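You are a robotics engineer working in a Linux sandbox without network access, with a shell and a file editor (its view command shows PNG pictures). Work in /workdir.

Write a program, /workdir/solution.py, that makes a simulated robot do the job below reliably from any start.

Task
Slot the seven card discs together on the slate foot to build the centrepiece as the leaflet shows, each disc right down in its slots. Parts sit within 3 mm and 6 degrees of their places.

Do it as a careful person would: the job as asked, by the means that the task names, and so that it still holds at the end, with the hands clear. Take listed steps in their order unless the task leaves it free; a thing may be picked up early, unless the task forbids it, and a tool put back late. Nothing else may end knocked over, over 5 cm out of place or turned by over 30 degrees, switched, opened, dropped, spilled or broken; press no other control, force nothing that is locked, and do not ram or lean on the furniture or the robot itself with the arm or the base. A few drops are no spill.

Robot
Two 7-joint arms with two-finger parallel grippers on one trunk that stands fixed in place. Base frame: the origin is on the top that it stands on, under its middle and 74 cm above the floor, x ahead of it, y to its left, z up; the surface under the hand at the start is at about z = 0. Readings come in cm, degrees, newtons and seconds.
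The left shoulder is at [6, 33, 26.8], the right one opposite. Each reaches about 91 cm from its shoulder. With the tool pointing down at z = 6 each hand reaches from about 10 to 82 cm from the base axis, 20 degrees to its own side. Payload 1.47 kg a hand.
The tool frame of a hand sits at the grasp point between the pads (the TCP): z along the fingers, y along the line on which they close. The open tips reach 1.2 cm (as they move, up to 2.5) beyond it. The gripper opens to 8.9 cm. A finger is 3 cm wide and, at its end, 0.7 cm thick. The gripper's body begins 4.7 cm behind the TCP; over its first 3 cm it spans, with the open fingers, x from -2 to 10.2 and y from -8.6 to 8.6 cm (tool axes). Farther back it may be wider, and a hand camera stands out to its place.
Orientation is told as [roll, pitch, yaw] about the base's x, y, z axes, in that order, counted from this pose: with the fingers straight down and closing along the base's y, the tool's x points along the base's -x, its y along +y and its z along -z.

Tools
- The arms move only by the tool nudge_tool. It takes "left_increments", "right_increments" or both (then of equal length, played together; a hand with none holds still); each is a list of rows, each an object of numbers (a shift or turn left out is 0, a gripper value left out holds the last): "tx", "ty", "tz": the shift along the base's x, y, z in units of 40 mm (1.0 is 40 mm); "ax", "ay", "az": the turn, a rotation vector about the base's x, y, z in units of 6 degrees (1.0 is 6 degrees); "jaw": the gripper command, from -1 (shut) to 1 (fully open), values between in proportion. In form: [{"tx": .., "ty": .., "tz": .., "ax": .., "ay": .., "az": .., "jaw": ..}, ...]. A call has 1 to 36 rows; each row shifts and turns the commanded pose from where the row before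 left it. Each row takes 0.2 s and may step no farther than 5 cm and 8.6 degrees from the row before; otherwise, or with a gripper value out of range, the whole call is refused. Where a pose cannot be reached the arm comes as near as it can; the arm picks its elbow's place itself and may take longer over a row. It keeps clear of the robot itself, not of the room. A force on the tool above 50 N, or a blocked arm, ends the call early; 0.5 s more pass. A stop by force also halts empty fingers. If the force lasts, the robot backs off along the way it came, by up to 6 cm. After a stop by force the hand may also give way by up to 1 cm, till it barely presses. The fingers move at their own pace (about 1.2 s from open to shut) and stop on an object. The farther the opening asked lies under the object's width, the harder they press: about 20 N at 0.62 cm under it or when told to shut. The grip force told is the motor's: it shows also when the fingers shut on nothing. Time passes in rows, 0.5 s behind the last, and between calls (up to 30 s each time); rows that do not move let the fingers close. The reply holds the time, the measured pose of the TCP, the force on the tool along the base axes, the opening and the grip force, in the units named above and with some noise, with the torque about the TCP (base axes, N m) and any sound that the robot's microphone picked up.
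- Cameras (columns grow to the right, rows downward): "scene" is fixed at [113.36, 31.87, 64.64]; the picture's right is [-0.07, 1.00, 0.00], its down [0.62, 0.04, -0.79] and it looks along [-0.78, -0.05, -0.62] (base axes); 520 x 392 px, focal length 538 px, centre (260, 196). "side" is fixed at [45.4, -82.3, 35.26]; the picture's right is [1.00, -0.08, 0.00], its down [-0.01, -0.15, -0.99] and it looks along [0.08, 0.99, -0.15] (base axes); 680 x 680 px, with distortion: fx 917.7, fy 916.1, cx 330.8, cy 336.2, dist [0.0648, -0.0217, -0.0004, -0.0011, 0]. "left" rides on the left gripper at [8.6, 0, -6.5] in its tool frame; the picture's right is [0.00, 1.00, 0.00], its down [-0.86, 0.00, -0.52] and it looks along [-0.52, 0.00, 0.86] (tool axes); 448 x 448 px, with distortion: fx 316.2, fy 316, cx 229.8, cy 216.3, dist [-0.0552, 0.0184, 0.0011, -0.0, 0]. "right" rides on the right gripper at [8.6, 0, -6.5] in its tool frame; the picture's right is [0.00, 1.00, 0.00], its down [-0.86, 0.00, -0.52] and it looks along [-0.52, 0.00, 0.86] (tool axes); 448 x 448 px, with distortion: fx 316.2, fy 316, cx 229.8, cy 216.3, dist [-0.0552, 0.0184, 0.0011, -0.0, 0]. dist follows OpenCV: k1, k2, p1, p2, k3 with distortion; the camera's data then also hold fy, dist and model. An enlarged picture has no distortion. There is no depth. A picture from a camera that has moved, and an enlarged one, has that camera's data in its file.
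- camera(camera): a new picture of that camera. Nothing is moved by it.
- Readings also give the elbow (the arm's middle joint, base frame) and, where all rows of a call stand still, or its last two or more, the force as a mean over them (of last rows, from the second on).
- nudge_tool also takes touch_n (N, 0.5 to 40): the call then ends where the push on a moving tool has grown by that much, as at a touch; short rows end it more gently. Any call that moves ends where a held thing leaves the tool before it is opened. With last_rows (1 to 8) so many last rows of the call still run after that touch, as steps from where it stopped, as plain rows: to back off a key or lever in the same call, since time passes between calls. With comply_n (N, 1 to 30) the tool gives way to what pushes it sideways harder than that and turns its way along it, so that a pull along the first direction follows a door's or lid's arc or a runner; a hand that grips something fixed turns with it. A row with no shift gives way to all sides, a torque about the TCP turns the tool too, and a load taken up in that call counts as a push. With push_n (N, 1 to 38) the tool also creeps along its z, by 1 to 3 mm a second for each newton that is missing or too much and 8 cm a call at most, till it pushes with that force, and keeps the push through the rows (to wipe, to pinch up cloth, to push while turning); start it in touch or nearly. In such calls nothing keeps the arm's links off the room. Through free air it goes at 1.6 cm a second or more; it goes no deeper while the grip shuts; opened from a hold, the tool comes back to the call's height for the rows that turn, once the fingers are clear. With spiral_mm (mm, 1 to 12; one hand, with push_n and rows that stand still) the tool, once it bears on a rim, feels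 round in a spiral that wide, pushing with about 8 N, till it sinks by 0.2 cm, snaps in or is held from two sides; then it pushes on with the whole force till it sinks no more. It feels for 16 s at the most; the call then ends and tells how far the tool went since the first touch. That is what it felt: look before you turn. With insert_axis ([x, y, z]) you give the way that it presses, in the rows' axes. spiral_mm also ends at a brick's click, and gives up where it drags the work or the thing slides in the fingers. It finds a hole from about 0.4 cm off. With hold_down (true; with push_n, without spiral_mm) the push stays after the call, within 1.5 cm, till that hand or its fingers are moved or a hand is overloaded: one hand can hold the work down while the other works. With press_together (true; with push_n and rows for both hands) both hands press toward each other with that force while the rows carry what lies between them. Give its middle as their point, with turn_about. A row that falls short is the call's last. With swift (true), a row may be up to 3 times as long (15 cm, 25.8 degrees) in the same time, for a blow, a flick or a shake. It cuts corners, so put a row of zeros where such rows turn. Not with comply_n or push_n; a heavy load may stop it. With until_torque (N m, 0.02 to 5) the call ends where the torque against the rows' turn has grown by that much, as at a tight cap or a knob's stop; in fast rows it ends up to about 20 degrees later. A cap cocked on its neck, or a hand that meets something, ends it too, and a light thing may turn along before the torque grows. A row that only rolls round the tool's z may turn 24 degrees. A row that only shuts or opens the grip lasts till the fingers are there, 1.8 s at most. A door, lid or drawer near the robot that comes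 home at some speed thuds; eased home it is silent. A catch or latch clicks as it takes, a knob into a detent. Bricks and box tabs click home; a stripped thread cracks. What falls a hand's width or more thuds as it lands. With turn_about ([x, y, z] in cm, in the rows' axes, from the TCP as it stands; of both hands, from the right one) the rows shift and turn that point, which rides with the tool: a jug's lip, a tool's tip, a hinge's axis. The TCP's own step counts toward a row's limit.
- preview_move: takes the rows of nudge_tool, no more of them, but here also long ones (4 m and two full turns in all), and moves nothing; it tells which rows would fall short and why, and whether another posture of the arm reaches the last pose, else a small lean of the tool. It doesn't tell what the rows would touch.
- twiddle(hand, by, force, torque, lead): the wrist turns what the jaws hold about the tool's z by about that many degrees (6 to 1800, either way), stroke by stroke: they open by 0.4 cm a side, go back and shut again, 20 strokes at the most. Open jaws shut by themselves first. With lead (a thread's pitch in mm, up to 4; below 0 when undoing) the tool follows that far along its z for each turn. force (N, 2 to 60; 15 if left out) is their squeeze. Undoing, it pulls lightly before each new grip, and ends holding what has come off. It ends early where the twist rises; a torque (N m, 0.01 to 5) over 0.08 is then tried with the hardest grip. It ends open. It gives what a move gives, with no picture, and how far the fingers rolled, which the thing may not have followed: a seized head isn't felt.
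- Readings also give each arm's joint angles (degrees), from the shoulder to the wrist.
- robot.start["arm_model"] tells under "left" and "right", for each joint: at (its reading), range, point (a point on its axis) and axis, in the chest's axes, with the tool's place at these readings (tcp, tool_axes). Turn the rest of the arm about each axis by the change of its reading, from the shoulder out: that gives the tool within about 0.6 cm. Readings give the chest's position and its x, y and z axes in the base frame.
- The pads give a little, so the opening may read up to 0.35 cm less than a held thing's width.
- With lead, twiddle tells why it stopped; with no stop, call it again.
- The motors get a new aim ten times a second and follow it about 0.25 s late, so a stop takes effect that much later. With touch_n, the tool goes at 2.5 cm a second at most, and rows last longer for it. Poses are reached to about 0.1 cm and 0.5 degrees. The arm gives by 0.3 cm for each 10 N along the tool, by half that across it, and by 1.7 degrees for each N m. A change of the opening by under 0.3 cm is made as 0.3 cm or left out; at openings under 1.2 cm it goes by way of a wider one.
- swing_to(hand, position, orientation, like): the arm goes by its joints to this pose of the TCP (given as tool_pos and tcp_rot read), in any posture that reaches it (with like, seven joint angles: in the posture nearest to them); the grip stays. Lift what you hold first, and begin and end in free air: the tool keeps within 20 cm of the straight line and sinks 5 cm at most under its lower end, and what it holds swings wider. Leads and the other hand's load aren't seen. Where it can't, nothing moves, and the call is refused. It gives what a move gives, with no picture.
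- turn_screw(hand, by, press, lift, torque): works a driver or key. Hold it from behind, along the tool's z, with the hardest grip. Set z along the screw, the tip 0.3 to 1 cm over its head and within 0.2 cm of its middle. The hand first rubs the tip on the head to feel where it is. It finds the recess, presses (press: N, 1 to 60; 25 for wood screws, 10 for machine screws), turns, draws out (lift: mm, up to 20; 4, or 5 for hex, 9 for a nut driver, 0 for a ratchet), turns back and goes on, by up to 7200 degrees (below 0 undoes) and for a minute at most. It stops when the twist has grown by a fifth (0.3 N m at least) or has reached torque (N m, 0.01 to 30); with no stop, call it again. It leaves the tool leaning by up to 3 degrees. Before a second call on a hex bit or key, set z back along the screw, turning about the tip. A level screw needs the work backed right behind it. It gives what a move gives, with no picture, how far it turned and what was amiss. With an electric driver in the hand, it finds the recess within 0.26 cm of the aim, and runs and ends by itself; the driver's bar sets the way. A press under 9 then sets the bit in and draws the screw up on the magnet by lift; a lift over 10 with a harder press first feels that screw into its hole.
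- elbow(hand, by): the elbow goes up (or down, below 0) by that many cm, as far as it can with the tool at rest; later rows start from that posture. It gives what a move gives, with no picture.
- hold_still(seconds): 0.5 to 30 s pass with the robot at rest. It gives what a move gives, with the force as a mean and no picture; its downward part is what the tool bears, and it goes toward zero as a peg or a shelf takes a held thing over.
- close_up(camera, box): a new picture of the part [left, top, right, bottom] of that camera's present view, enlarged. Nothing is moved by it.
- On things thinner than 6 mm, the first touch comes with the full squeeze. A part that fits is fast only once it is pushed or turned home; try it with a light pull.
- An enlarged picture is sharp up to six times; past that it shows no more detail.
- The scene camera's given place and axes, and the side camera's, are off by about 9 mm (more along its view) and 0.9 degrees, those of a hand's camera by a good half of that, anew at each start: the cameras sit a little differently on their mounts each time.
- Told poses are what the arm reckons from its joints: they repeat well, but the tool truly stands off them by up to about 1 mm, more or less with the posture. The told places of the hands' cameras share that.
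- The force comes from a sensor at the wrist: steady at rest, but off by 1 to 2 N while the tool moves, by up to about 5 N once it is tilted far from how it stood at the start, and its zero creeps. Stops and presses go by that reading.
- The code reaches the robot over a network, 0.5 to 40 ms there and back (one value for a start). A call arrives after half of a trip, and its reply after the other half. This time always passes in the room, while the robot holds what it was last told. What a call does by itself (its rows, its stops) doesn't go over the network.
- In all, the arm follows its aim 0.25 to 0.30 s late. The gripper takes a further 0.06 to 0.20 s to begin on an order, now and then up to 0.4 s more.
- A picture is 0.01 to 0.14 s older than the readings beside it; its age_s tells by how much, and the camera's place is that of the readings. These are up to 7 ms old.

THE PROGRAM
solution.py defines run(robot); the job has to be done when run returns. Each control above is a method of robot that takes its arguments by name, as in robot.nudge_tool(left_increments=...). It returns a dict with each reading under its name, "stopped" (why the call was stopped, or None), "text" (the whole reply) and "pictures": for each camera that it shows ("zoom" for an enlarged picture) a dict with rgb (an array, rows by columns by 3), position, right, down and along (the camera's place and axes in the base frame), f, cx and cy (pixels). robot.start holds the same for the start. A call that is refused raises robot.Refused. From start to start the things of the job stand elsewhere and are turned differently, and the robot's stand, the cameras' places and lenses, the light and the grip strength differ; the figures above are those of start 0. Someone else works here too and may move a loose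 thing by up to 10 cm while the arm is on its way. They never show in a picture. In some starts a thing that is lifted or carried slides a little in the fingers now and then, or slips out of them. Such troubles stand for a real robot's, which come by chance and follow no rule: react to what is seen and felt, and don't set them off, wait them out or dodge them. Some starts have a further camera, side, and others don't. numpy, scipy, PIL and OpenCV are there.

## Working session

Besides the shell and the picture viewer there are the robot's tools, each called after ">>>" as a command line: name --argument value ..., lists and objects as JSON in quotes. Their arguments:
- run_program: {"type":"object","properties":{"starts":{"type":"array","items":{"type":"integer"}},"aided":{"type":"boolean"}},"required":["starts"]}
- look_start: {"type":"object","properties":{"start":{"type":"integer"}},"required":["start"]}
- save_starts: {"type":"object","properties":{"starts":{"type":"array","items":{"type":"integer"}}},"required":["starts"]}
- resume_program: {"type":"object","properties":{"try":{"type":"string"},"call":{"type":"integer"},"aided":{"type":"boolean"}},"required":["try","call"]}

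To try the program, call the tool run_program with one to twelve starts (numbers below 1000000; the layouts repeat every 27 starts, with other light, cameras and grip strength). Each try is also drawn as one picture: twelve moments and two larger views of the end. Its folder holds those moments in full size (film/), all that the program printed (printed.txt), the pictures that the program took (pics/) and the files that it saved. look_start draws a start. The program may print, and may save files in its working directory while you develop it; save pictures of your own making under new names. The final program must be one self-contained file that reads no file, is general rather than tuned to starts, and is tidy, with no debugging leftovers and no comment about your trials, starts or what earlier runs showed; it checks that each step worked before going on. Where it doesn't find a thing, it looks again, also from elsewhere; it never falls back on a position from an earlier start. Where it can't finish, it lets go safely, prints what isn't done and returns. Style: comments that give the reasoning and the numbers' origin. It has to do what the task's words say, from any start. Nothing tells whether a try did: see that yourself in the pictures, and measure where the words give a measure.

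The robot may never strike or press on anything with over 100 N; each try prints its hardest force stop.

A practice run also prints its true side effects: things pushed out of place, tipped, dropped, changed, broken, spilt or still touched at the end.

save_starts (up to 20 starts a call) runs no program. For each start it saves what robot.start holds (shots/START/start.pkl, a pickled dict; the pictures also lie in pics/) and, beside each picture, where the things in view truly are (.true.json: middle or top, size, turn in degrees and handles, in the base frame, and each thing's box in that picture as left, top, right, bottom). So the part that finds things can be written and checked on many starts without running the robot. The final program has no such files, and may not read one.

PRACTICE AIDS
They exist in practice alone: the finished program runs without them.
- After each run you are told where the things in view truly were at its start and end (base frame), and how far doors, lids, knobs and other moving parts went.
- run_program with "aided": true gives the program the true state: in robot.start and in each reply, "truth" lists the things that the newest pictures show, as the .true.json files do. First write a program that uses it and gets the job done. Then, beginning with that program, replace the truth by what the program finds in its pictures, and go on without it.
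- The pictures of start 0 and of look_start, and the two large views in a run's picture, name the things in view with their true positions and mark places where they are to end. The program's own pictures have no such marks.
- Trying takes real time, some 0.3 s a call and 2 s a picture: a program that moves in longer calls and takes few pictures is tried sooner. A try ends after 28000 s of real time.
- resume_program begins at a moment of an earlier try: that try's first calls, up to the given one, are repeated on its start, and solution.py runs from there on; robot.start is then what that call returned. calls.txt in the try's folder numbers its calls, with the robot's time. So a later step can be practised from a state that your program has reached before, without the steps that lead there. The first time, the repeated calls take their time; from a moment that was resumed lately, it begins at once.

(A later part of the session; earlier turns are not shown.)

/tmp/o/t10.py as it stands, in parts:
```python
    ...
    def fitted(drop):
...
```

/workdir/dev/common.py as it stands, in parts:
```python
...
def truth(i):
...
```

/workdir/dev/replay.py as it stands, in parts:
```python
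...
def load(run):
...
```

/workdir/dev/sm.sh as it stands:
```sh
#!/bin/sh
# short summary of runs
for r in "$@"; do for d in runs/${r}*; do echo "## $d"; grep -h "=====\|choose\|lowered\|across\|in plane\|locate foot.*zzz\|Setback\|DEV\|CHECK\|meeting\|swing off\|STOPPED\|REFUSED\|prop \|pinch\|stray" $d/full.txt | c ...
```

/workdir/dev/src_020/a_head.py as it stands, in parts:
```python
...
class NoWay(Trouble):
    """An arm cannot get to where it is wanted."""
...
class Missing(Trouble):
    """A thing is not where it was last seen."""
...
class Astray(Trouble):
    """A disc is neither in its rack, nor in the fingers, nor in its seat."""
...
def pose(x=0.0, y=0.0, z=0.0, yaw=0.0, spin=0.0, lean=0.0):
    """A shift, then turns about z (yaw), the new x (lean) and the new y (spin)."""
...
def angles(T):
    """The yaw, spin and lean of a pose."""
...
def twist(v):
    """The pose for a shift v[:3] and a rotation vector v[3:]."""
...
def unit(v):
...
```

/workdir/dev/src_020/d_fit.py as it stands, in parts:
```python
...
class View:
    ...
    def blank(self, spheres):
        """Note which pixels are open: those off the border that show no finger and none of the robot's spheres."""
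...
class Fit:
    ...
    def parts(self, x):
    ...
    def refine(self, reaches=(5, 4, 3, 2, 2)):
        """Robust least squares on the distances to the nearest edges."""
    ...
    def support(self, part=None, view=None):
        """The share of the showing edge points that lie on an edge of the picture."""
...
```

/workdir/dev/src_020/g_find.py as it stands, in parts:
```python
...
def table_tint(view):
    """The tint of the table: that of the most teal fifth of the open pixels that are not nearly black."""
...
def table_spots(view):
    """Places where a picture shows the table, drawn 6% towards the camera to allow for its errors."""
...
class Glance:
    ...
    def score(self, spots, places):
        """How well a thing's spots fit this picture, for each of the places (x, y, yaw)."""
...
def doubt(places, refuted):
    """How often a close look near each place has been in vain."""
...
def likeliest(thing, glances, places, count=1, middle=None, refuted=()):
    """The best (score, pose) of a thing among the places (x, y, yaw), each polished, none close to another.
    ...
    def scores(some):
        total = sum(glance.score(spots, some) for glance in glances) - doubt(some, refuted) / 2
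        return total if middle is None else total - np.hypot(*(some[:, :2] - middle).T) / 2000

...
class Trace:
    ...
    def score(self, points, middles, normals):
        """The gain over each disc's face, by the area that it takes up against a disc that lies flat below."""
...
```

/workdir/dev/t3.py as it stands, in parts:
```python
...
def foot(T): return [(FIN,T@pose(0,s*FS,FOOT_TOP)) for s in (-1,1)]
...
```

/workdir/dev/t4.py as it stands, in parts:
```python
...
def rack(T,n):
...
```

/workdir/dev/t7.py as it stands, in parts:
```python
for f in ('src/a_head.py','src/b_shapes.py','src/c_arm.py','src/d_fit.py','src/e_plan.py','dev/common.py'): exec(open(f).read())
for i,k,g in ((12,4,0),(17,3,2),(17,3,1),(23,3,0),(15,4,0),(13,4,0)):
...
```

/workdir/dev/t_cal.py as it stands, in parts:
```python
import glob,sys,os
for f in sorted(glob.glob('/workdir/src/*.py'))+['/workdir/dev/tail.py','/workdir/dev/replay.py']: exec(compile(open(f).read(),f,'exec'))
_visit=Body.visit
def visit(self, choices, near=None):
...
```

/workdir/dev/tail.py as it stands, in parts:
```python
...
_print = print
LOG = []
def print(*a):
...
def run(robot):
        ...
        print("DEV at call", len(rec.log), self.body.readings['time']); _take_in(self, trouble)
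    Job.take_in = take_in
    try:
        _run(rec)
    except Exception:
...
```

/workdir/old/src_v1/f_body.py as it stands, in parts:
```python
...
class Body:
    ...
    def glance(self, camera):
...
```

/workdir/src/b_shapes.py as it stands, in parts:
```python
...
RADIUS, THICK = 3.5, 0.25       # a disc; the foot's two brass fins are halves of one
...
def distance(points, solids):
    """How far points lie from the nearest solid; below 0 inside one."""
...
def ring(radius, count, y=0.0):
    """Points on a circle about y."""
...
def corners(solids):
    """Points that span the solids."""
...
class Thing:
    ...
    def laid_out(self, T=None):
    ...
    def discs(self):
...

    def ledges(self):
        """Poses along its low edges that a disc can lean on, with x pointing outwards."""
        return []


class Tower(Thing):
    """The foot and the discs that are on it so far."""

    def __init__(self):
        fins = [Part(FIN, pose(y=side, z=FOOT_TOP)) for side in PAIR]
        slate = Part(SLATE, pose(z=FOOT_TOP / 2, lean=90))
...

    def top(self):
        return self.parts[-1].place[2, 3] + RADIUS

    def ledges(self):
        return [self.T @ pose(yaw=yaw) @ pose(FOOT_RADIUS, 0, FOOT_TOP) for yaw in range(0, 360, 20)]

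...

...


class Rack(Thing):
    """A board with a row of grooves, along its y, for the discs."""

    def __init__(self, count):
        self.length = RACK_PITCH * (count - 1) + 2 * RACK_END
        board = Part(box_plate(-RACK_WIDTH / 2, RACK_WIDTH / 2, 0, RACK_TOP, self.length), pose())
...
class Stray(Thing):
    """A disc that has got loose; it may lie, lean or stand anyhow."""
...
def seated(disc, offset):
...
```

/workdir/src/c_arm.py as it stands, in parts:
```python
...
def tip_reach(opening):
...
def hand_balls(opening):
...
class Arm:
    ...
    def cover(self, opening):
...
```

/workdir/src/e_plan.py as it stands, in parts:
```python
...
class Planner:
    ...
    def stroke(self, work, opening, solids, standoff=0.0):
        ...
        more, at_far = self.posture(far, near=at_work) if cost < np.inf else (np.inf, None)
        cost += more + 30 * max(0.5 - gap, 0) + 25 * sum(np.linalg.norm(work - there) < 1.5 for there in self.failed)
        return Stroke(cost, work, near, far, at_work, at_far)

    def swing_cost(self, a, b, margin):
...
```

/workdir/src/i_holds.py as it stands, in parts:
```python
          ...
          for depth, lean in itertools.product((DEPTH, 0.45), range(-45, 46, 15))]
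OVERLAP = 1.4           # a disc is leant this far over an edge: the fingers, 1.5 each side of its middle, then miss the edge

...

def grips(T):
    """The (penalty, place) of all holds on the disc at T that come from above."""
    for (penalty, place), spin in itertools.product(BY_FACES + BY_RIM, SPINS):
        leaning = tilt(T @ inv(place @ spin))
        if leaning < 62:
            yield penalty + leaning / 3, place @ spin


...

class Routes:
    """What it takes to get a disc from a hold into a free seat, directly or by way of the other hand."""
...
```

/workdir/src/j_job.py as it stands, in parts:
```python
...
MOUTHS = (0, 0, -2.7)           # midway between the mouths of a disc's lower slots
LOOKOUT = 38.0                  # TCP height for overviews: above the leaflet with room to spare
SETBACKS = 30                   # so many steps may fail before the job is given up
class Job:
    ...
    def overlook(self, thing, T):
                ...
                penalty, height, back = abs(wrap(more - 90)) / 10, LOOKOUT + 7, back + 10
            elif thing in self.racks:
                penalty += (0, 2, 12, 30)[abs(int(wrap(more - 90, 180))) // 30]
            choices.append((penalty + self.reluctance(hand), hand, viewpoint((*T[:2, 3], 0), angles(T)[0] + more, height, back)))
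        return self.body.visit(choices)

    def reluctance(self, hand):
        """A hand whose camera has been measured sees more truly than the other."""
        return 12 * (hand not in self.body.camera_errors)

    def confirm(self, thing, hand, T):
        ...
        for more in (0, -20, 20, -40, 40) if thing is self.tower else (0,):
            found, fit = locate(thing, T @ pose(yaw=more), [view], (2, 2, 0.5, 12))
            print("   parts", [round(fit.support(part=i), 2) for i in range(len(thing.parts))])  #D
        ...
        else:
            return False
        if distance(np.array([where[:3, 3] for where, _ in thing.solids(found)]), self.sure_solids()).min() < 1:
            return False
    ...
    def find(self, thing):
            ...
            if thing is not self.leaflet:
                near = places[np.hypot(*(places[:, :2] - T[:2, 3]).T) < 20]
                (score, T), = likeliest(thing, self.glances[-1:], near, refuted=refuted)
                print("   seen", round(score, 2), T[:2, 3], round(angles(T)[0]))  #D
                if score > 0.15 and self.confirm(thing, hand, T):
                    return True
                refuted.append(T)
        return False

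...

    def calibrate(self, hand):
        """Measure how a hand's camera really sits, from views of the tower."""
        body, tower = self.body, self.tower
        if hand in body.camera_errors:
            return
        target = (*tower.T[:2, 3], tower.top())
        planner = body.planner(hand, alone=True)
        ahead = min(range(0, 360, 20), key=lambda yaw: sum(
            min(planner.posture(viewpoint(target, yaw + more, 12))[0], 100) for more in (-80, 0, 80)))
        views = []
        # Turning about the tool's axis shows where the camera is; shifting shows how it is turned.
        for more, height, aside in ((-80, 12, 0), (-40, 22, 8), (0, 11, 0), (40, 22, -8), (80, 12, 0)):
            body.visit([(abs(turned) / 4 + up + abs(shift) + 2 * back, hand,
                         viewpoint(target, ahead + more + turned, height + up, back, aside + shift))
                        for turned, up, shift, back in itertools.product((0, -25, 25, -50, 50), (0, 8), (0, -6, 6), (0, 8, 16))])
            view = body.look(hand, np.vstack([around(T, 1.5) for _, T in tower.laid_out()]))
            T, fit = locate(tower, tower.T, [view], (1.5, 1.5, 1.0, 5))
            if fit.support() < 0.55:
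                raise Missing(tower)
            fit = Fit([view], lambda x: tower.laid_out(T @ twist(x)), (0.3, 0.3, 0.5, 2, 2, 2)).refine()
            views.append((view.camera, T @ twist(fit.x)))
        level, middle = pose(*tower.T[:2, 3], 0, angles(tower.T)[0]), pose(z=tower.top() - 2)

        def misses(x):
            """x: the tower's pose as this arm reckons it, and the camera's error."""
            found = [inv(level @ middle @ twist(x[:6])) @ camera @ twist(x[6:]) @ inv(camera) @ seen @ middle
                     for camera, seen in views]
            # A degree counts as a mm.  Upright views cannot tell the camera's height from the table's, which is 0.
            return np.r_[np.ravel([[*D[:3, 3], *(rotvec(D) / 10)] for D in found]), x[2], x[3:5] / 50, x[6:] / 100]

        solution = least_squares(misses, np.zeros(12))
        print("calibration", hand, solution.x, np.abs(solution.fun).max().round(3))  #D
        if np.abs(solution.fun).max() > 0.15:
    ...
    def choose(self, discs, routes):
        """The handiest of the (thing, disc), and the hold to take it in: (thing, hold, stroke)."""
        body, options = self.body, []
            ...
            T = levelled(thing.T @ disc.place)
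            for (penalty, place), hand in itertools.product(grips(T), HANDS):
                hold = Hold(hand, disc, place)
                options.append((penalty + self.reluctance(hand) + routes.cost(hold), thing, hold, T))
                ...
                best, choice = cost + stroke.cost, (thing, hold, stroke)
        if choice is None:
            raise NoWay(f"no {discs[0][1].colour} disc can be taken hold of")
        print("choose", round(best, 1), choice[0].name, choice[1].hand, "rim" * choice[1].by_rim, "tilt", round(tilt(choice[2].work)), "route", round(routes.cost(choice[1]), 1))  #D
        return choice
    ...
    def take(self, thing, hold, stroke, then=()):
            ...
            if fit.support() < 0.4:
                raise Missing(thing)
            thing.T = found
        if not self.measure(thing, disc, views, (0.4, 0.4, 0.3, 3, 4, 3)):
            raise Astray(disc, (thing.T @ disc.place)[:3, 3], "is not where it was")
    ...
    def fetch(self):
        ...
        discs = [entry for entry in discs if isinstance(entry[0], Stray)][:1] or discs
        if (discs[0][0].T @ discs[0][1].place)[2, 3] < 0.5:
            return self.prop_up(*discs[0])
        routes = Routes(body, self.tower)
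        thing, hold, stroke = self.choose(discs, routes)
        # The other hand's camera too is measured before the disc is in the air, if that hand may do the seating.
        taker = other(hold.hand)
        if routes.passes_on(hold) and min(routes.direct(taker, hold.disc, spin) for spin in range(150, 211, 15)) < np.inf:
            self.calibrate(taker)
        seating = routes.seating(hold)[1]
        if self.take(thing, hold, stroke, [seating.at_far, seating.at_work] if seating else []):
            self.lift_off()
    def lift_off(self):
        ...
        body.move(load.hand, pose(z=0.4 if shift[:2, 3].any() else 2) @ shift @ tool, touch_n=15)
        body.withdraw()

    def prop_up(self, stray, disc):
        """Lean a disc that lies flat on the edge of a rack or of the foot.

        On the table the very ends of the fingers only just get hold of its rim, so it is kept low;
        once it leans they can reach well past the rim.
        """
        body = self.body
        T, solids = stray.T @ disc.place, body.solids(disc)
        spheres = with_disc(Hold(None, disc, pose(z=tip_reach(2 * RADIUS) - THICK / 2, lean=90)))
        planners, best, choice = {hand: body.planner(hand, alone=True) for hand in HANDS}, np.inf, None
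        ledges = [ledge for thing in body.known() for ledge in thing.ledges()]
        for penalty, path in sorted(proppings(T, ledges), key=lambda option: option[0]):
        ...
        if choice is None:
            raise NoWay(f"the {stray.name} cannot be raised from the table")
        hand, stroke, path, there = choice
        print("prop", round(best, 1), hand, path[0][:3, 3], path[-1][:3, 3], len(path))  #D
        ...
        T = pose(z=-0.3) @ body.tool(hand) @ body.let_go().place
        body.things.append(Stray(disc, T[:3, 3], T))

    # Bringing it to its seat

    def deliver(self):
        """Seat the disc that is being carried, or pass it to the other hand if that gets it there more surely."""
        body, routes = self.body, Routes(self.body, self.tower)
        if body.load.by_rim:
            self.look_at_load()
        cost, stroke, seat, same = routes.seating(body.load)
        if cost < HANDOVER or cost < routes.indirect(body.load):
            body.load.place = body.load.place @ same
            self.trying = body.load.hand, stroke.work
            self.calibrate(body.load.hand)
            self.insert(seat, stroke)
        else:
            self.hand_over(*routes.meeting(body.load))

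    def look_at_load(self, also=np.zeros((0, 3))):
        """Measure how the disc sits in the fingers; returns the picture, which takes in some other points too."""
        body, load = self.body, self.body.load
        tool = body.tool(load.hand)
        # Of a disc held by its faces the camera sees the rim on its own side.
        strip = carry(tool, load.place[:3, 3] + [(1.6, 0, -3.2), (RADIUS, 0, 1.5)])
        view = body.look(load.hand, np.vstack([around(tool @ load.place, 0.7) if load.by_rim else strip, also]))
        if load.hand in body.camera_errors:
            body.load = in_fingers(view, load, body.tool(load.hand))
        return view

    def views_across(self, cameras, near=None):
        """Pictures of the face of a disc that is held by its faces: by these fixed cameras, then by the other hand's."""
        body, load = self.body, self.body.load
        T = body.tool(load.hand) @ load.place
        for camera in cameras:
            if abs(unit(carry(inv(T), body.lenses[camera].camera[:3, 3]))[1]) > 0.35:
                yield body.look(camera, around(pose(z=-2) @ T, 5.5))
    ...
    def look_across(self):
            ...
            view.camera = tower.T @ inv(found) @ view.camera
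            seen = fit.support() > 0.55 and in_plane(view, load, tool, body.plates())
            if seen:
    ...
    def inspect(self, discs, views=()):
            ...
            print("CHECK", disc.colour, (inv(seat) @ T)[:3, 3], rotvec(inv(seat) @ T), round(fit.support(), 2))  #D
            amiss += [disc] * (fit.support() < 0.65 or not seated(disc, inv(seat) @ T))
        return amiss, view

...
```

```bash
cd /workdir && cat > dev/world.py <<'EOF'
"""a Job with the true places, for offline planning tests"""
import glob
for f in sorted(glob.glob('/workdir/src/*.py'))+['/workdir/dev/common.py']: exec(compile(open(f).read(),f,'exec'))
class Still:
    class Refused(Exception): pass
    def __init__(s,i): s.start=pickle.load(open(f'/workdir/shots/{i}/start.pkl','rb'))
def world(i):
    job=Job(Still(i)); t=truth(i)
    job.tower.T,job.racks[0].T,job.racks[1].T,job.leaflet.T=t['foot'],t.get(4),t.get(3),t.get('leaflet')
    b=job.body
    for c,v in b.lenses.items():
        if c in HANDS: v.in_front=fingers(b.tool(c),8.9)
        v.blank(np.vstack([TRUNK_BALLS,*[b.spheres(h,4 if h==c else 7) for h in HANDS]])); v.balance=table_tint(v)
        b.free=hull(np.vstack([b.free,table_spots(v)]))
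    for h in HANDS: b.arms[h].cover(GAP)
    job.lost=[]
    return job
EOF
cat > dev/t16.py <<'EOF'
exec(open('/workdir/dev/world.py').read())
ROUND=((-80, 12, 0), (-40, 22, 8), (0, 11, 0), (40, 22, -8), (80, 12, 0))
for i in range(27):
    job=world(i); b=job.body; s=f'{i:2d}'
    for hand in HANDS:
        pl=b.planner(hand,alone=True); s+=f' | {hand}'
        for thing in (job.tower,*job.racks):
            if thing.T is None: s+=' None'; continue
            target=(*thing.T[:2,3],corners(thing.solids())[:,2].max())
            c=[[min(pl.posture(viewpoint(target,yaw+m,h,0,a))[0],100) for m,h,a in ROUND] for yaw in range(0,360,20)]
            k=np.argmin(np.sum(c,1)); s+=f' {np.sum(c[k]):4.0f}({sum(np.array(c[k])>=100)})'
    print(s,flush=True)
EOF
time python3 dev/t16.py
```

```text
 0 | left    2(0)    2(0)    1(0) | right  500(5)    1(0)  500(5)
 1 | left    4(0) None  500(5) | right   15(0) None    1(0)
 2 | left    4(0)    5(0)    1(0) | right    4(0)    7(0)  500(5)
 3 | left    1(0)   18(0)    1(0) | right    1(0)    1(0)  500(5)
 4 | left    1(0)    7(0)    1(0) | right    1(0)    1(0)  500(5)
 5 | left    1(0)    5(0)    1(0) | right  400(4)    1(0)  500(5)
 6 | left    1(0)    3(0)    1(0) | right  500(5)    1(0)  500(5)
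 7 | left   24(0)   24(0)    1(0) | right   23(0)    1(0)   60(0)
 8 | left    1(0)    1(0)    1(0) | right    6(0)    1(0)  500(5)
 9 | left    1(0)    0(0)    1(0) | right  301(3)    1(0)  500(5)
10 | left    2(0)   25(0) None | right  400(4)    1(0) None
11 | left    1(0)    1(0)    1(0) | right  500(5)    0(0)  500(5)
12 | left    8(0)    2(0)  500(5) | right    6(0)    5(0)    1(0)
13 | left   17(0)   55(0)    1(0) | right    7(0)    1(0)   28(0)
14 | left    1(0)    7(0) None | right  500(5)    0(0) None
15 | left    4(0)    1(0)  500(5) | right   23(0)    4(0)    1(0)
16 | left    1(0)    3(0) None | right  500(5)    0(0) None
17 | left    9(0) None   53(0) | right    1(0) None    9(0)
18 | left    1(0) None  500(5) | right    5(0) None    2(0)
19 | left    2(0) None  500(5) | right    9(0) None    1(0)
20 | left    3(0)   27(0)    2(0) | right   34(0)    1(0)   51(0)
21 | left   11(0)    7(0)    1(0) | right    6(0)    1(0)  500(5)
22 | left    1(0)   23(0)    1(0) | right  400(4)    1(0)  500(5)
23 | left    1(0)    1(0)  103(1) | right   16(0)    0(0)  159(1)
24 | left    1(0) None    1(0) | right   18(0) None   51(0)
25 | left    1(0)   38(0)    2(0) | right    3(0)    1(0)    7(0)
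26 | left    1(0) None   29(0) | right    5(0) None   24(0)
real	1m13.881s
user	1m12.304s
sys	0m0.952s
```

```bash
cd /workdir && cat src/*.py > solution.py && cat >> solution.py <<'EOF'

def run(robot):
    robot.start["pictures"] = {c: robot.camera(camera=c)["pictures"][c] for c in ("left", "right", "scene")}
    b = Body(robot, [])
    def show(tag):
        r = b.readings
        print(tag, r["left_tool_pos"], r["left_tcp_rot"], r["left_ft_force"], (r.get("stopped") or "")[:60], [(t["name"][-4:], t["centre"], t.get("tilt")) for t in r.get("truth", []) if np.hypot(t["centre"][0] - 21, t["centre"][1] - 13) < 7])
    T = viewpoint((19.66, 8.4, 1.85), 0, 2.5 + 0.6)
    b.move("left", pose(z=10) @ T); b.move("left", T, touch_n=5); show("over")
    b.lift("left", -1.2, step=0.2, touch_n=3); show("touch")
    b.move("left", pose(y=5.5) @ b.tool("left"), step=0.5, push_n=4); show("dragged"); print(b.readings["text"][-400:])
    b.lift("left", 3, step=0.5); b.lift("left", 10); b.call("camera", camera="scene"); show("end"); b.call("camera", camera="left")
EOF
```

```text
(no output)
```

>>> resume_program --try "022_start23" --call 96 --aided true

```text
start 23: the program ran to its end; ended at 154 s after 11 calls; force stops 0; side effects: none; picture: runs/024_start23/film.png
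truly, at the start (base frame, cm): slate foot middle [18.2, -3.0, 2.8], turned -96.0 degrees; slotted disc middle [21.5, 10.3, 4.2], turned -91.0 degrees; slotted disc middle [20.4, -22.3, 4.2], turned -95.0 degrees; slotted disc middle [27.0, 10.2, 4.2], turned -91.0 degrees; slotted disc middle [9.4, -21.3, 4.2], turned -95.0 degrees; slotted disc middle [16.0, 10.4, 4.2], turned -91.0 degrees; slotted disc middle [14.9, -21.8, 4.2], turned -95.0 degrees; slotted disc middle [32.5, 10.1, 4.2], turned -91.0 degrees; leaflet middle [51.5, -12.5, 13.3], turned -106.0 degrees; disc rack middle [24.3, 10.1, 0.8], turned -91.0 degrees; disc rack middle [14.9, -21.9, 0.8], turned -95.0 degrees
truly, at the end (base frame, cm): slate foot middle [18.2, -3.0, 2.8], turned -96.0 degrees; slotted disc middle [19.8, 14.3, 1.5], turned -95.0 degrees; slotted disc middle [18.4, -1.0, 5.6], turned -6.0 degrees; slotted disc middle [27.0, 10.2, 4.2], turned -91.0 degrees; slotted disc middle [9.4, -21.3, 4.2], turned -95.0 degrees; slotted disc middle [15.7, 10.5, 4.2], turned -91.0 degrees; slotted disc middle [14.9, -21.8, 4.2], turned -95.0 degrees; slotted disc middle [32.5, 10.1, 4.2], turned -91.0 degrees; disc rack middle [24.3, 10.2, 0.8], turned -91.0 degrees; disc rack middle [14.9, -21.9, 0.8], turned -95.0 degrees; leaflet middle [51.5, -12.5, 13.3], turned -106.0 degrees
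over [19.63, 8.5, 4.97] [-0.1, 0.2, -0.1] [0.1, -0.3, 0.5]  [('disc', [19.6, 10.6, 1.7], 90), ('disc', [27.0, 10.2, 4.2], 2), ('disc', [15.7, 10.4, 4.2], 7), ('rack', [24.3, 10.1, 0.8], 0)]
touch [19.68, 8.39, 4.28] [-0.1, 0.2, -0.1] [0.0, -0.1, 1.5] stopped in row 7 (left hand): the force on the tool changed  [('disc', [19.6, 10.6, 1.7], 90), ('disc', [27.0, 10.2, 4.2], 2), ('disc', [15.7, 10.4, 4.2], 7), ('rack', [24.3, 10.1, 0.8], 0)]
dragged [19.67, 13.86, 4.27] [-0.2, 0.2, -0.1] [-0.3, -1.6, 3.8]  [('disc', [19.9, 14.2, 1.7], 90), ('disc', [27.0, 10.2, 4.2], 1), ('disc', [15.7, 10.5, 4.2], 7), ('rack', [24.3, 10.2, 0.8], 0)]
ht_tcp_rot: [0.0, 0.1, -180.0]
right_ft_force: [-0.1, 0.1, 0.1]
right_moment: [0.0, 0.0, -0.01]
right_gripper_width: 1.76
right_grip_force: 0.0
right_joint angles: [-1.8, -5.2, 1.6, 90.2, 0.1, 94.9, -0.2]
right_elbow: [8.59, -32.9, 56.5]
left joints allow a turn about the tool's z of: [90.0, -260.0]
chest position: [0.0, -0.01, 26.81]
chest axes: [[1.0, 0.0, 0.0], [0.0, 1.0, 0.0], [0.0, 0.0, 1.0]]
end [19.62, 13.96, 17.14] [-0.2, 0.2, -0.1] [-0.1, -0.4, -0.1]  [('disc', [19.8, 14.3, 1.5], 91), ('disc', [27.0, 10.2, 4.2], 1), ('disc', [15.7, 10.5, 4.2], 7), ('rack', [24.3, 10.2, 0.8], 0)]
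```

```bash
cd /workdir && cp -r src dev/src_022 && python3 - <<'EOF'
import re
def sub(f,a,b):
    s=open(f).read(); assert s.count(a)==1,(f,a,s.count(a)); open(f,'w').write(s.replace(a,b))
J='src/j_job.py'
sub(J,'''            amiss += [disc] * (fit.support() < 0.65 or not seated(disc, inv(seat) @ T))
''','''            if fit.support() < 0.65 or not seated(disc, inv(seat) @ T):
                amiss.append(disc)
''')
# refutation
sub('src/g_find.py','''        total = sum(glance.score(spots, some) for glance in glances) - doubt(some, refuted) / 2
''','''        total, doubts = sum(glance.score(spots, some) for glance in glances), doubt(some, refuted)
        total = np.minimum(total, total * 0.4 ** doubts) - doubts / 4
''')
sub(J,'''                near = places[np.hypot(*(places[:, :2] - T[:2, 3]).T) < 20]
                (score, T), = likeliest(thing, self.glances[-1:], near, refuted=refuted)
                print("   seen", round(score, 2), T[:2, 3], round(angles(T)[0]))  #D
                if score > 0.15 and self.confirm(thing, hand, T):
                    return True
                refuted.append(T)
''','''                near = places[np.hypot(*(places[:, :2] - T[:2, 3]).T) < 20]
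                (score, seen), = likeliest(thing, self.glances[-1:], near, refuted=refuted)
                print("   seen", round(score, 2), seen[:2, 3], round(angles(seen)[0]))  #D
                if score > 0.15 and self.confirm(thing, hand, seen):
                    return True
                refuted += [T, seen] if math.dist(T[:2, 3], seen[:2, 3]) > 2 else [T]
''')
sub(J,"[view], (2, 2, 0.5, 12))","[view], (2, 2, 1, 12))")
# calibration
s=open(J).read()
a=s.index('    def calibrate(self, hand):'); b=s.index('        def misses(x):')
s=s[:a]+'''    def calibrate(self, hand):
        """Measure how a hand's camera really sits, from views of the tower or, if that is out of reach, of a rack."""
        body = self.body
        if hand in body.camera_errors:
            return
        planner, views = body.planner(hand, alone=True), []

        def stance(thing, yaw, height, aside, back=0):
            return viewpoint((*thing.T[:2, 3], thing.top()), yaw, height, back, aside)

        def effort(thing, ahead):
            costs = [planner.posture(stance(thing, ahead + more, height, aside))[0] for more, height, aside in ROUND]
            return np.minimum(costs, 100).sum() + (0 if thing is self.tower else 150 - 10 * len(thing.discs()))

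        rounds = [(effort(self.tower, ahead), self.tower, ahead) for ahead in range(0, 360, 20)]
        if min(entry[0] for entry in rounds) > 110:
            rounds += [(effort(rack, ahead), rack, ahead) for rack in self.racks for ahead in range(0, 360, 20)]
        _, thing, ahead = min(rounds, key=lambda entry: entry[0])
        for more, height, aside in ROUND:
            body.visit([(abs(turned) / 4 + abs(up) + abs(shift) + 2 * back, hand,
                         stance(thing, ahead + more + turned, height + up, aside + shift, back))
                        for turned, up, shift, back in itertools.product((0, -25, 25), (0, 8, -6), (0, -6, 6), (0, 8, 16))])
            view = body.look(hand, corners([(where, np.add(half, 2)) for where, half in thing.outline()]))
            # The camera may sit 1.5 off along its view, and half as much across it.
            T, fit = locate(thing, thing.T, [view], (2, 2, 1.8, 5))
            if fit.support() < thing.least_support:
                raise Missing(thing)
            fit = Fit([view], lambda x: thing.laid_out(T @ twist(x)), (0.3, 0.3, 0.5, 2, 2, 2)).refine()
            views.append((view.camera, T @ twist(fit.x)))
        level, middle = pose(*thing.T[:2, 3], 0, angles(thing.T)[0]), pose(z=thing.top() - 2)

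'''+s[b:]
s=s.replace('''x: the tower's pose as this arm''','''x: the thing's pose as this arm''')
s=s.replace('''            raise Missing(tower)
        body.camera_errors[hand] = twist(solution.x[6:])
        tower.T = level''','''            raise Missing(thing)
        body.camera_errors[hand] = twist(solution.x[6:])
        thing.T = level''')
s=s.replace('''LOOKOUT = 38.0 ''','''# Views for measuring a hand's camera: turn, height, shift aside.  Turning about the tool's axis
# shows where the camera is; shifting shows how it is turned.
ROUND = ((-80, 12, 0), (-40, 22, 8), (0, 11, 0), (40, 22, -8), (80, 12, 0))
LOOKOUT = 38.0 ''')
open(J,'w').write(s)
B='src/b_shapes.py'
sub(B,'''    def ledges(self):
        """Poses along its low''','''    def outline(self):
        """Boxes round the parts whose edges are fitted."""
        return [(T @ pose(*(plate.high + plate.low) / 2), (plate.high - plate.low) / 2) for plate, T in self.laid_out()]

    def top(self):
        return corners(self.solids())[:, 2].max()

    def ledges(self):
        """Poses along its low''')
sub(B,'''    def top(self):
        return self.parts[-1].place[2, 3] + RADIUS

''','')
sub(B,'''    """The foot and the discs that are on it so far."""
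''','''    """The foot and the discs that are on it so far."""

    least_support = 0.55        # the share of its edges that a picture has to show if it is there
''')
sub(B,'''    """A board with a row of grooves, along its y, for the discs."""
''','''    """A board with a row of grooves, along its y, for the discs."""

    least_support = 0.4         # the board's own edges are faint
''')
# take: the rack's fit need not be good if the disc's is
sub(J,'''        if thing in self.racks:
            found, fit = locate(thing, thing.T, views, (1.5, 1.5, 0.2, 4))
            if fit.support() < 0.4:
                raise Missing(thing)
            thing.T = found
        if not self.measure(thing, disc, views, (0.4, 0.4, 0.3, 3, 4, 3)):
            raise Astray(disc, (thing.T @ disc.place)[:3, 3], "is not where it was")
''','''        trouble = Astray(disc, (thing.T @ disc.place)[:3, 3], "is not where it was")
        if thing in self.racks:
            found, fit = locate(thing, thing.T, views, (1.5, 1.5, 0.2, 4))
            if fit.support() > thing.least_support:
                thing.T = found
            else:
                trouble = Missing(thing)
        if not self.measure(thing, disc, views, (0.4, 0.4, 0.3, 3, 4, 3)):
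            raise trouble
''')
# choose / fetch
sub(J,'''        """The handiest of the (thing, disc), and the hold to take it in: (thing, hold, stroke)."""''',
      '''        """The handiest of the (thing, disc), and the hold to take it in: (thing, hold, stroke), or None."""''')
sub(J,'''            for (penalty, place), hand in itertools.product(grips(T), HANDS):
''','''            for (penalty, place), hand in itertools.product(list(grips(T, body.solids(disc))), HANDS):
''')
sub(J,'''        if choice is None:
            raise NoWay(f"no {discs[0][1].colour} disc can be taken hold of")
        print("choose"''','''        if choice: print("choose"''')
sub('src/i_holds.py','''def grips(T):
    """The (penalty, place) of all holds on the disc at T that come from above."""
    for (penalty, place), spin in itertools.product(BY_FACES + BY_RIM, SPINS):
        leaning = tilt(T @ inv(place @ spin))
        if leaning < 62:
            yield penalty + leaning / 3, place @ spin
''','''def grips(T, solids):
    """The (penalty, place) of all holds on the disc at T that come from above and close on nothing else."""
    for kind, shut in ((BY_FACES, hand_balls(THICK)), (BY_RIM, hand_balls(2 * RADIUS))):
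        for (penalty, place), spin in itertools.product(kind, SPINS):
            tool = T @ inv(place @ spin)
            if tilt(tool) < 62 and room([tool], shut, solids) > 0.05:
                yield penalty + tilt(tool) / 3, place @ spin
''')
sub(J,'''        if (discs[0][0].T @ discs[0][1].place)[2, 3] < 0.5:
            return self.prop_up(*discs[0])
        routes = Routes(body, self.tower)
        thing, hold, stroke = self.choose(discs, routes)
''','''        routes = Routes(body, self.tower)
        choice = self.choose(discs, routes)
        if not choice:
            if isinstance(discs[0][0], Stray) and (self.prop_up(*discs[0]) or self.drag(*discs[0])):
                return
            raise NoWay(f"no {colour} disc can be taken hold of")
        thing, hold, stroke = choice
''')
sub(J,'''        """Lean a disc that lies flat on the edge of a rack or of the foot.
''','''        """Lean a disc that lies flat on the table on the edge of a rack or of the foot; tells whether there was a way.
''')
sub(J,'''        T, solids = stray.T @ disc.place, body.solids(disc)
        spheres = with_disc(''','''        T, solids = stray.T @ disc.place, body.solids(disc)
        if T[2, 3] > 0.5:
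            return False
        spheres = with_disc(''')
sub(J,'''            raise NoWay(f"the {stray.name} cannot be raised from the table")
''','''            return False
''')
sub(J,'''        body.things.append(Stray(disc, T[:3, 3], T))

''','''        body.things.append(Stray(disc, T[:3, 3], T))
        return True

    def drag(self, stray, disc):
        """Draw a disc that no hold gets at towards free table, with shut fingertips on its face; tells whether there was a way."""
        body = self.body
        T, solids, shut = levelled(stray.T @ disc.place), body.solids(disc), hand_balls(0)
        planners, best, choice = {hand: body.planner(hand, alone=True) for hand in HANDS}, np.inf, None
        for penalty, start, way in sorted(draggings(T, solids), key=lambda option: option[0]):
            if penalty >= best:
                break
            # The fingers follow the disc down as it comes off whatever it lies on.
            end = pose(*way[:2], tip_reach(0) + 0.5 - start[2, 3]) @ start
            if room(glide(start, pose(*way) @ start, end), shut, solids) < 0.15:
                continue
            for hand, planner in planners.items():
                stroke = planner.stroke(start, 0, solids)
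                more, there = planner.posture(end, stroke.at_work, at_work=True) if stroke.cost < np.inf else (np.inf, None)
                if penalty + stroke.cost + more < best:
                    best, choice = penalty + stroke.cost + more, (hand, stroke, way, there)
        if choice is None:
            return False
        hand, stroke, way, there = choice
        print("drag", round(best, 1), hand, stroke.work[:3, 3], way)  #D
        self.trying = hand, stroke.work
        body.jaws(hand, 0)
        body.begin(hand, stroke, [there])
        body.move(hand, stroke.work, touch_n=3)
        if body.lift(hand, -2, step=0.2, touch_n=3):
            body.move(hand, pose(*way) @ body.tool(hand), step=0.3, push_n=4)
        body.withdraw()
        body.jaws(hand, GAP)
        raise Astray(disc, T[:3, 3] + 0.7 * way, "was drawn out")

''')
sub('src/i_holds.py','''class Routes:''','''def draggings(T, solids):
    """Ways to drag the disc at T, unless it stands steeply: (penalty, the tool just over it, the shift)."""
    normal, outline = T[:3, 1] * np.sign(T[2, 1]), np.insert(ring(RADIUS - 0.2, 36), 3, 0.0, axis=1)
    for bearing in range(0, 360, 15) if normal[2] > 0.6 else ():
        ahead = pose(yaw=bearing)[:3, 0]
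        squeeze = -room([pose(*length * ahead[:2], 0.3) @ T for length in np.arange(0.5, DRAG, 0.5)], outline, solids)
        freedom = distance(np.array([[*(T[:3, 3] + 0.7 * DRAG * ahead)[:2], 1]]), solids)[0]
        # The fingers start behind the disc's middle, as they slip over it by about a third of the way.
        spot = T[:3, 3] - 2 * unit(ahead - (ahead @ normal) * normal) + THICK / 2 * normal
        for turned in range(0, 360, 45) if squeeze < 0.1 else ():
            yield 10 * max(6 - freedom, 0), viewpoint(spot, bearing + turned, tip_reach(0) + 1), DRAG * ahead


class Routes:''')
sub('src/i_holds.py','''OVERLAP = 1.4 ''','''DRAG = 10.0             # enough to get a disc from the middle of a rack's board right off it
OVERLAP = 1.4 ''')
# press home
sub(J,'''            body.withdraw()
            self.set_down()
        self.unchecked = body.let_go().disc''','''            body.withdraw()
            self.set_down()
        # A flare that bears on one side takes a firmer push; let go there, the disc could wedge askew.
        for push in (7, 10):
            if off()[1] > 0.25:
                body.lift(hand, -off()[1] - 0.2, step=0.3, touch_n=push)
                print("   pushed", push, off())  #D
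        self.unchecked = body.let_go().disc''')
sub(J,"if fit.support() < 0.55:\n            raise Missing(tower)\n        tower.T, mouths","if fit.support() < tower.least_support:\n            raise Missing(tower)\n        tower.T, mouths")
sub(J,"seen = fit.support() > 0.55 and in_plane","seen = fit.support() > tower.least_support and in_plane")
# failed strokes
sub('src/e_plan.py','''        cost += more + 30 * max(0.5 - gap, 0) + 25 * sum(np.linalg.norm(work - there) < 1.5 for there in self.failed)
''','''        cost += more + 30 * max(0.5 - gap, 0)
        cost += sum(25 * (np.linalg.norm(work - there) < 1.5) + 10 * (np.linalg.norm(work - there) < 8) for there in self.failed)
''')
EOF
cat >> dev/tail.py <<'EOF'
DROPS = False
def install_drops(rec):
    rng = np.random.default_rng(int(abs(hash(rec.start['pictures']['scene']['rgb'].sum())) % 2**31))
    state = {'mode': None, 'done': []}
    def drop(body, hand):
        _print("DEV drop", state['mode'], body.load.disc.colour, (body.tool(hand) @ body.load.place)[:3, 3], "call", len(rec.log)); LOG.append("DEV drop " + state['mode'])
        state['mode'] = None
        rec.nudge_tool(**{hand + "_increments": [{"jaw": 2 * 0.9 / 8.9 - 1}]})
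        body.call("nudge_tool", **{hand + "_increments": [{"jaw": -1.0}]})
    _lift_off, _swing, _lower = Job.lift_off, Body.swing, Job.lower
    def lift_off(self):
        load = self.body.load
        if load.disc not in state['done'] and not load.by_rim:
            state['done'].append(load.disc); state['mode'] = rng.choice(DROPS)
        if state['mode'] == 'rack':
            self.body.move(load.hand, pose(*rng.normal(0, 0.15, 2), rng.uniform(2.5, 8)) @ self.body.tool(load.hand)); drop(self.body, load.hand)
        _lift_off(self)
    def swing(self, hand, goal):
        if state['mode'] == 'swing' and self.load and self.load.hand == hand:
            q = self.planner(hand).way(self.joints(hand), goal)[0]
            q = self.joints(hand) + (q - self.joints(hand)) * rng.uniform(0.2, 0.85)
            _swing(self, hand, q); drop(self, hand)
        _swing(self, hand, goal)
    def lower(self, seat, berth):
        if state['mode'] == 'tower': drop(self.body, self.body.load.hand)
        return _lower(self, seat, berth)
    Job.lift_off, Body.swing, Job.lower = lift_off, swing, lower
EOF
python3 - <<'EOF'
s=open('/workdir/dev/tail.py').read()
s=s.replace("    Job.take_in = take_in\n","    Job.take_in = take_in\n    if DROPS: install_drops(rec)\n")
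open('/workdir/dev/tail.py','w').write(s)
EOF
cat > dev/mk.sh <<'EOF'
cd /workdir; cat src/*.py dev/tail.py > solution.py
[ -n "$1" ] && echo "DROPS = '$1'.split(','); SETBACKS = 60" >> solution.py
python3 -c "import solution"
EOF
sed -i 's/prop \\|/prop \\|drag \\|pushed\\|/' dev/sm.sh; sh dev/mk.sh
```

```text
(no output)
```

>>> run_program --starts '[23,12]' --aided true

```text
start 23: the program ran to its end; ended at 659 s after 440 calls; force stops 2, the hardest at 52 N; side effects: none; picture: runs/025_start23/film.png
truly, at the start (base frame, cm): slate foot middle [18.2, -3.0, 2.8], turned -96.0 degrees; slotted disc middle [21.5, 10.3, 4.2], turned -91.0 degrees; slotted disc middle [20.4, -22.3, 4.2], turned -95.0 degrees; slotted disc middle [27.0, 10.2, 4.2], turned -91.0 degrees; slotted disc middle [9.4, -21.3, 4.2], turned -95.0 degrees; slotted disc middle [16.0, 10.4, 4.2], turned -91.0 degrees; slotted disc middle [14.9, -21.8, 4.2], turned -95.0 degrees; slotted disc middle [32.5, 10.1, 4.2], turned -91.0 degrees; leaflet middle [51.5, -12.5, 13.3], turned -106.0 degrees; disc rack middle [24.3, 10.1, 0.8], turned -91.0 degrees; disc rack middle [14.9, -21.9, 0.8], turned -95.0 degrees
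truly, at the end (base frame, cm): slate foot middle [18.2, -3.0, 2.8], turned -96.0 degrees; slotted disc middle [18.4, -0.9, 5.6], turned -6.0 degrees; slotted disc middle [17.9, -4.9, 5.6], turned -6.0 degrees; slotted disc middle [20.1, -3.2, 9.2], turned -96.0 degrees; slotted disc middle [16.2, -2.7, 9.2], turned 84.0 degrees; slotted disc middle [18.4, -0.9, 12.8], turned -6.0 degrees; slotted disc middle [18.0, -5.0, 12.8], turned 174.0 degrees; slotted disc middle [18.1, -3.0, 16.8], turned -96.0 degrees; window handle middle [-19.4, -57.9, 28.7], turned to 0.0 degrees (shut 0.0, open 90.0); window sash middle [-44.2, -65.4, 62.5], turned to -0.0 degrees (shut 0.0, open 80.0); disc rack middle [24.3, 10.1, 0.8], turned -91.0 degrees; disc rack middle [14.9, -21.9, 0.8], turned -95.0 degrees; leaflet middle [51.5, -12.5, 13.3], turned -106.0 degrees
truly, parts that move: window handle turns from 0 (shut) to 90 (open) degrees: 0 at the start, 0 to 0 on the way, 0 at the end; window sash turns from 0 (shut) to 80 (open) degrees: 0 at the start, 0 to 0 on the way, -0 at the end
Setback: a grey disc is not right down in its slots
DEV at call 182 258.0
Setback: the left arm was stopped on its way: stopped (left hand): the force on the tool passed its limit at 52 N (the readings are from after the stop); the commanded pose is now the measured one
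DEV at call 205 293.9
Setback: the right arm was stopped on its way: stopped (right hand): the force on the tool passed its limit at 50 N (the readings are from after the stop); the commanded pose is now the measured one
DEV at call 299 466.2
DONE 659.0
calls 440 cpu 134

start 12: the program ran to its end; ended at 435 s after 294 calls; force stops 0; side effects: none; picture: runs/025_start12/film.png
truly, at the start (base frame, cm): slate foot middle [27.3, -34.2, 2.8], turned -7.0 degrees; slotted disc middle [10.1, -16.9, 4.2], turned -29.0 degrees; slotted disc middle [47.1, -41.6, 4.2], turned -40.0 degrees; slotted disc middle [12.7, -12.1, 4.2], turned -29.0 degrees; slotted disc middle [40.0, -50.1, 4.2], turned -40.0 degrees; slotted disc middle [7.4, -21.8, 4.2], turned -29.0 degrees; slotted disc middle [43.5, -45.9, 4.2], turned -40.0 degrees; slotted disc middle [15.4, -7.3, 4.2], turned -29.0 degrees; leaflet middle [51.3, -4.5, 13.3], turned -55.0 degrees; disc rack middle [43.6, -45.9, 0.8], turned -40.0 degrees
truly, at the end (base frame, cm): slate foot middle [27.3, -34.2, 2.8], turned -7.0 degrees; slotted disc middle [25.3, -34.0, 5.6], turned -97.0 degrees; slotted disc middle [29.3, -34.5, 5.6], turned 83.0 degrees; slotted disc middle [27.6, -32.3, 9.2], turned -7.0 degrees; slotted disc middle [27.1, -36.2, 9.2], turned -7.0 degrees; slotted disc middle [25.3, -34.0, 12.8], turned -97.0 degrees; slotted disc middle [29.3, -34.5, 12.8], turned 84.0 degrees; slotted disc middle [27.3, -34.3, 16.8], turned -7.0 degrees; disc rack middle [43.7, -45.9, 0.8], turned -40.0 degrees; leaflet middle [51.3, -4.5, 13.3], turned -55.0 degrees; disc rack middle [11.5, -14.6, 0.8], turned -29.0 degrees
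truly, parts that move: window handle turns from 0 (shut) to 90 (open) degrees: 0 at the start, 0 to 0 on the way, 0 at the end
DONE 434.9
calls 294 cpu 72
```

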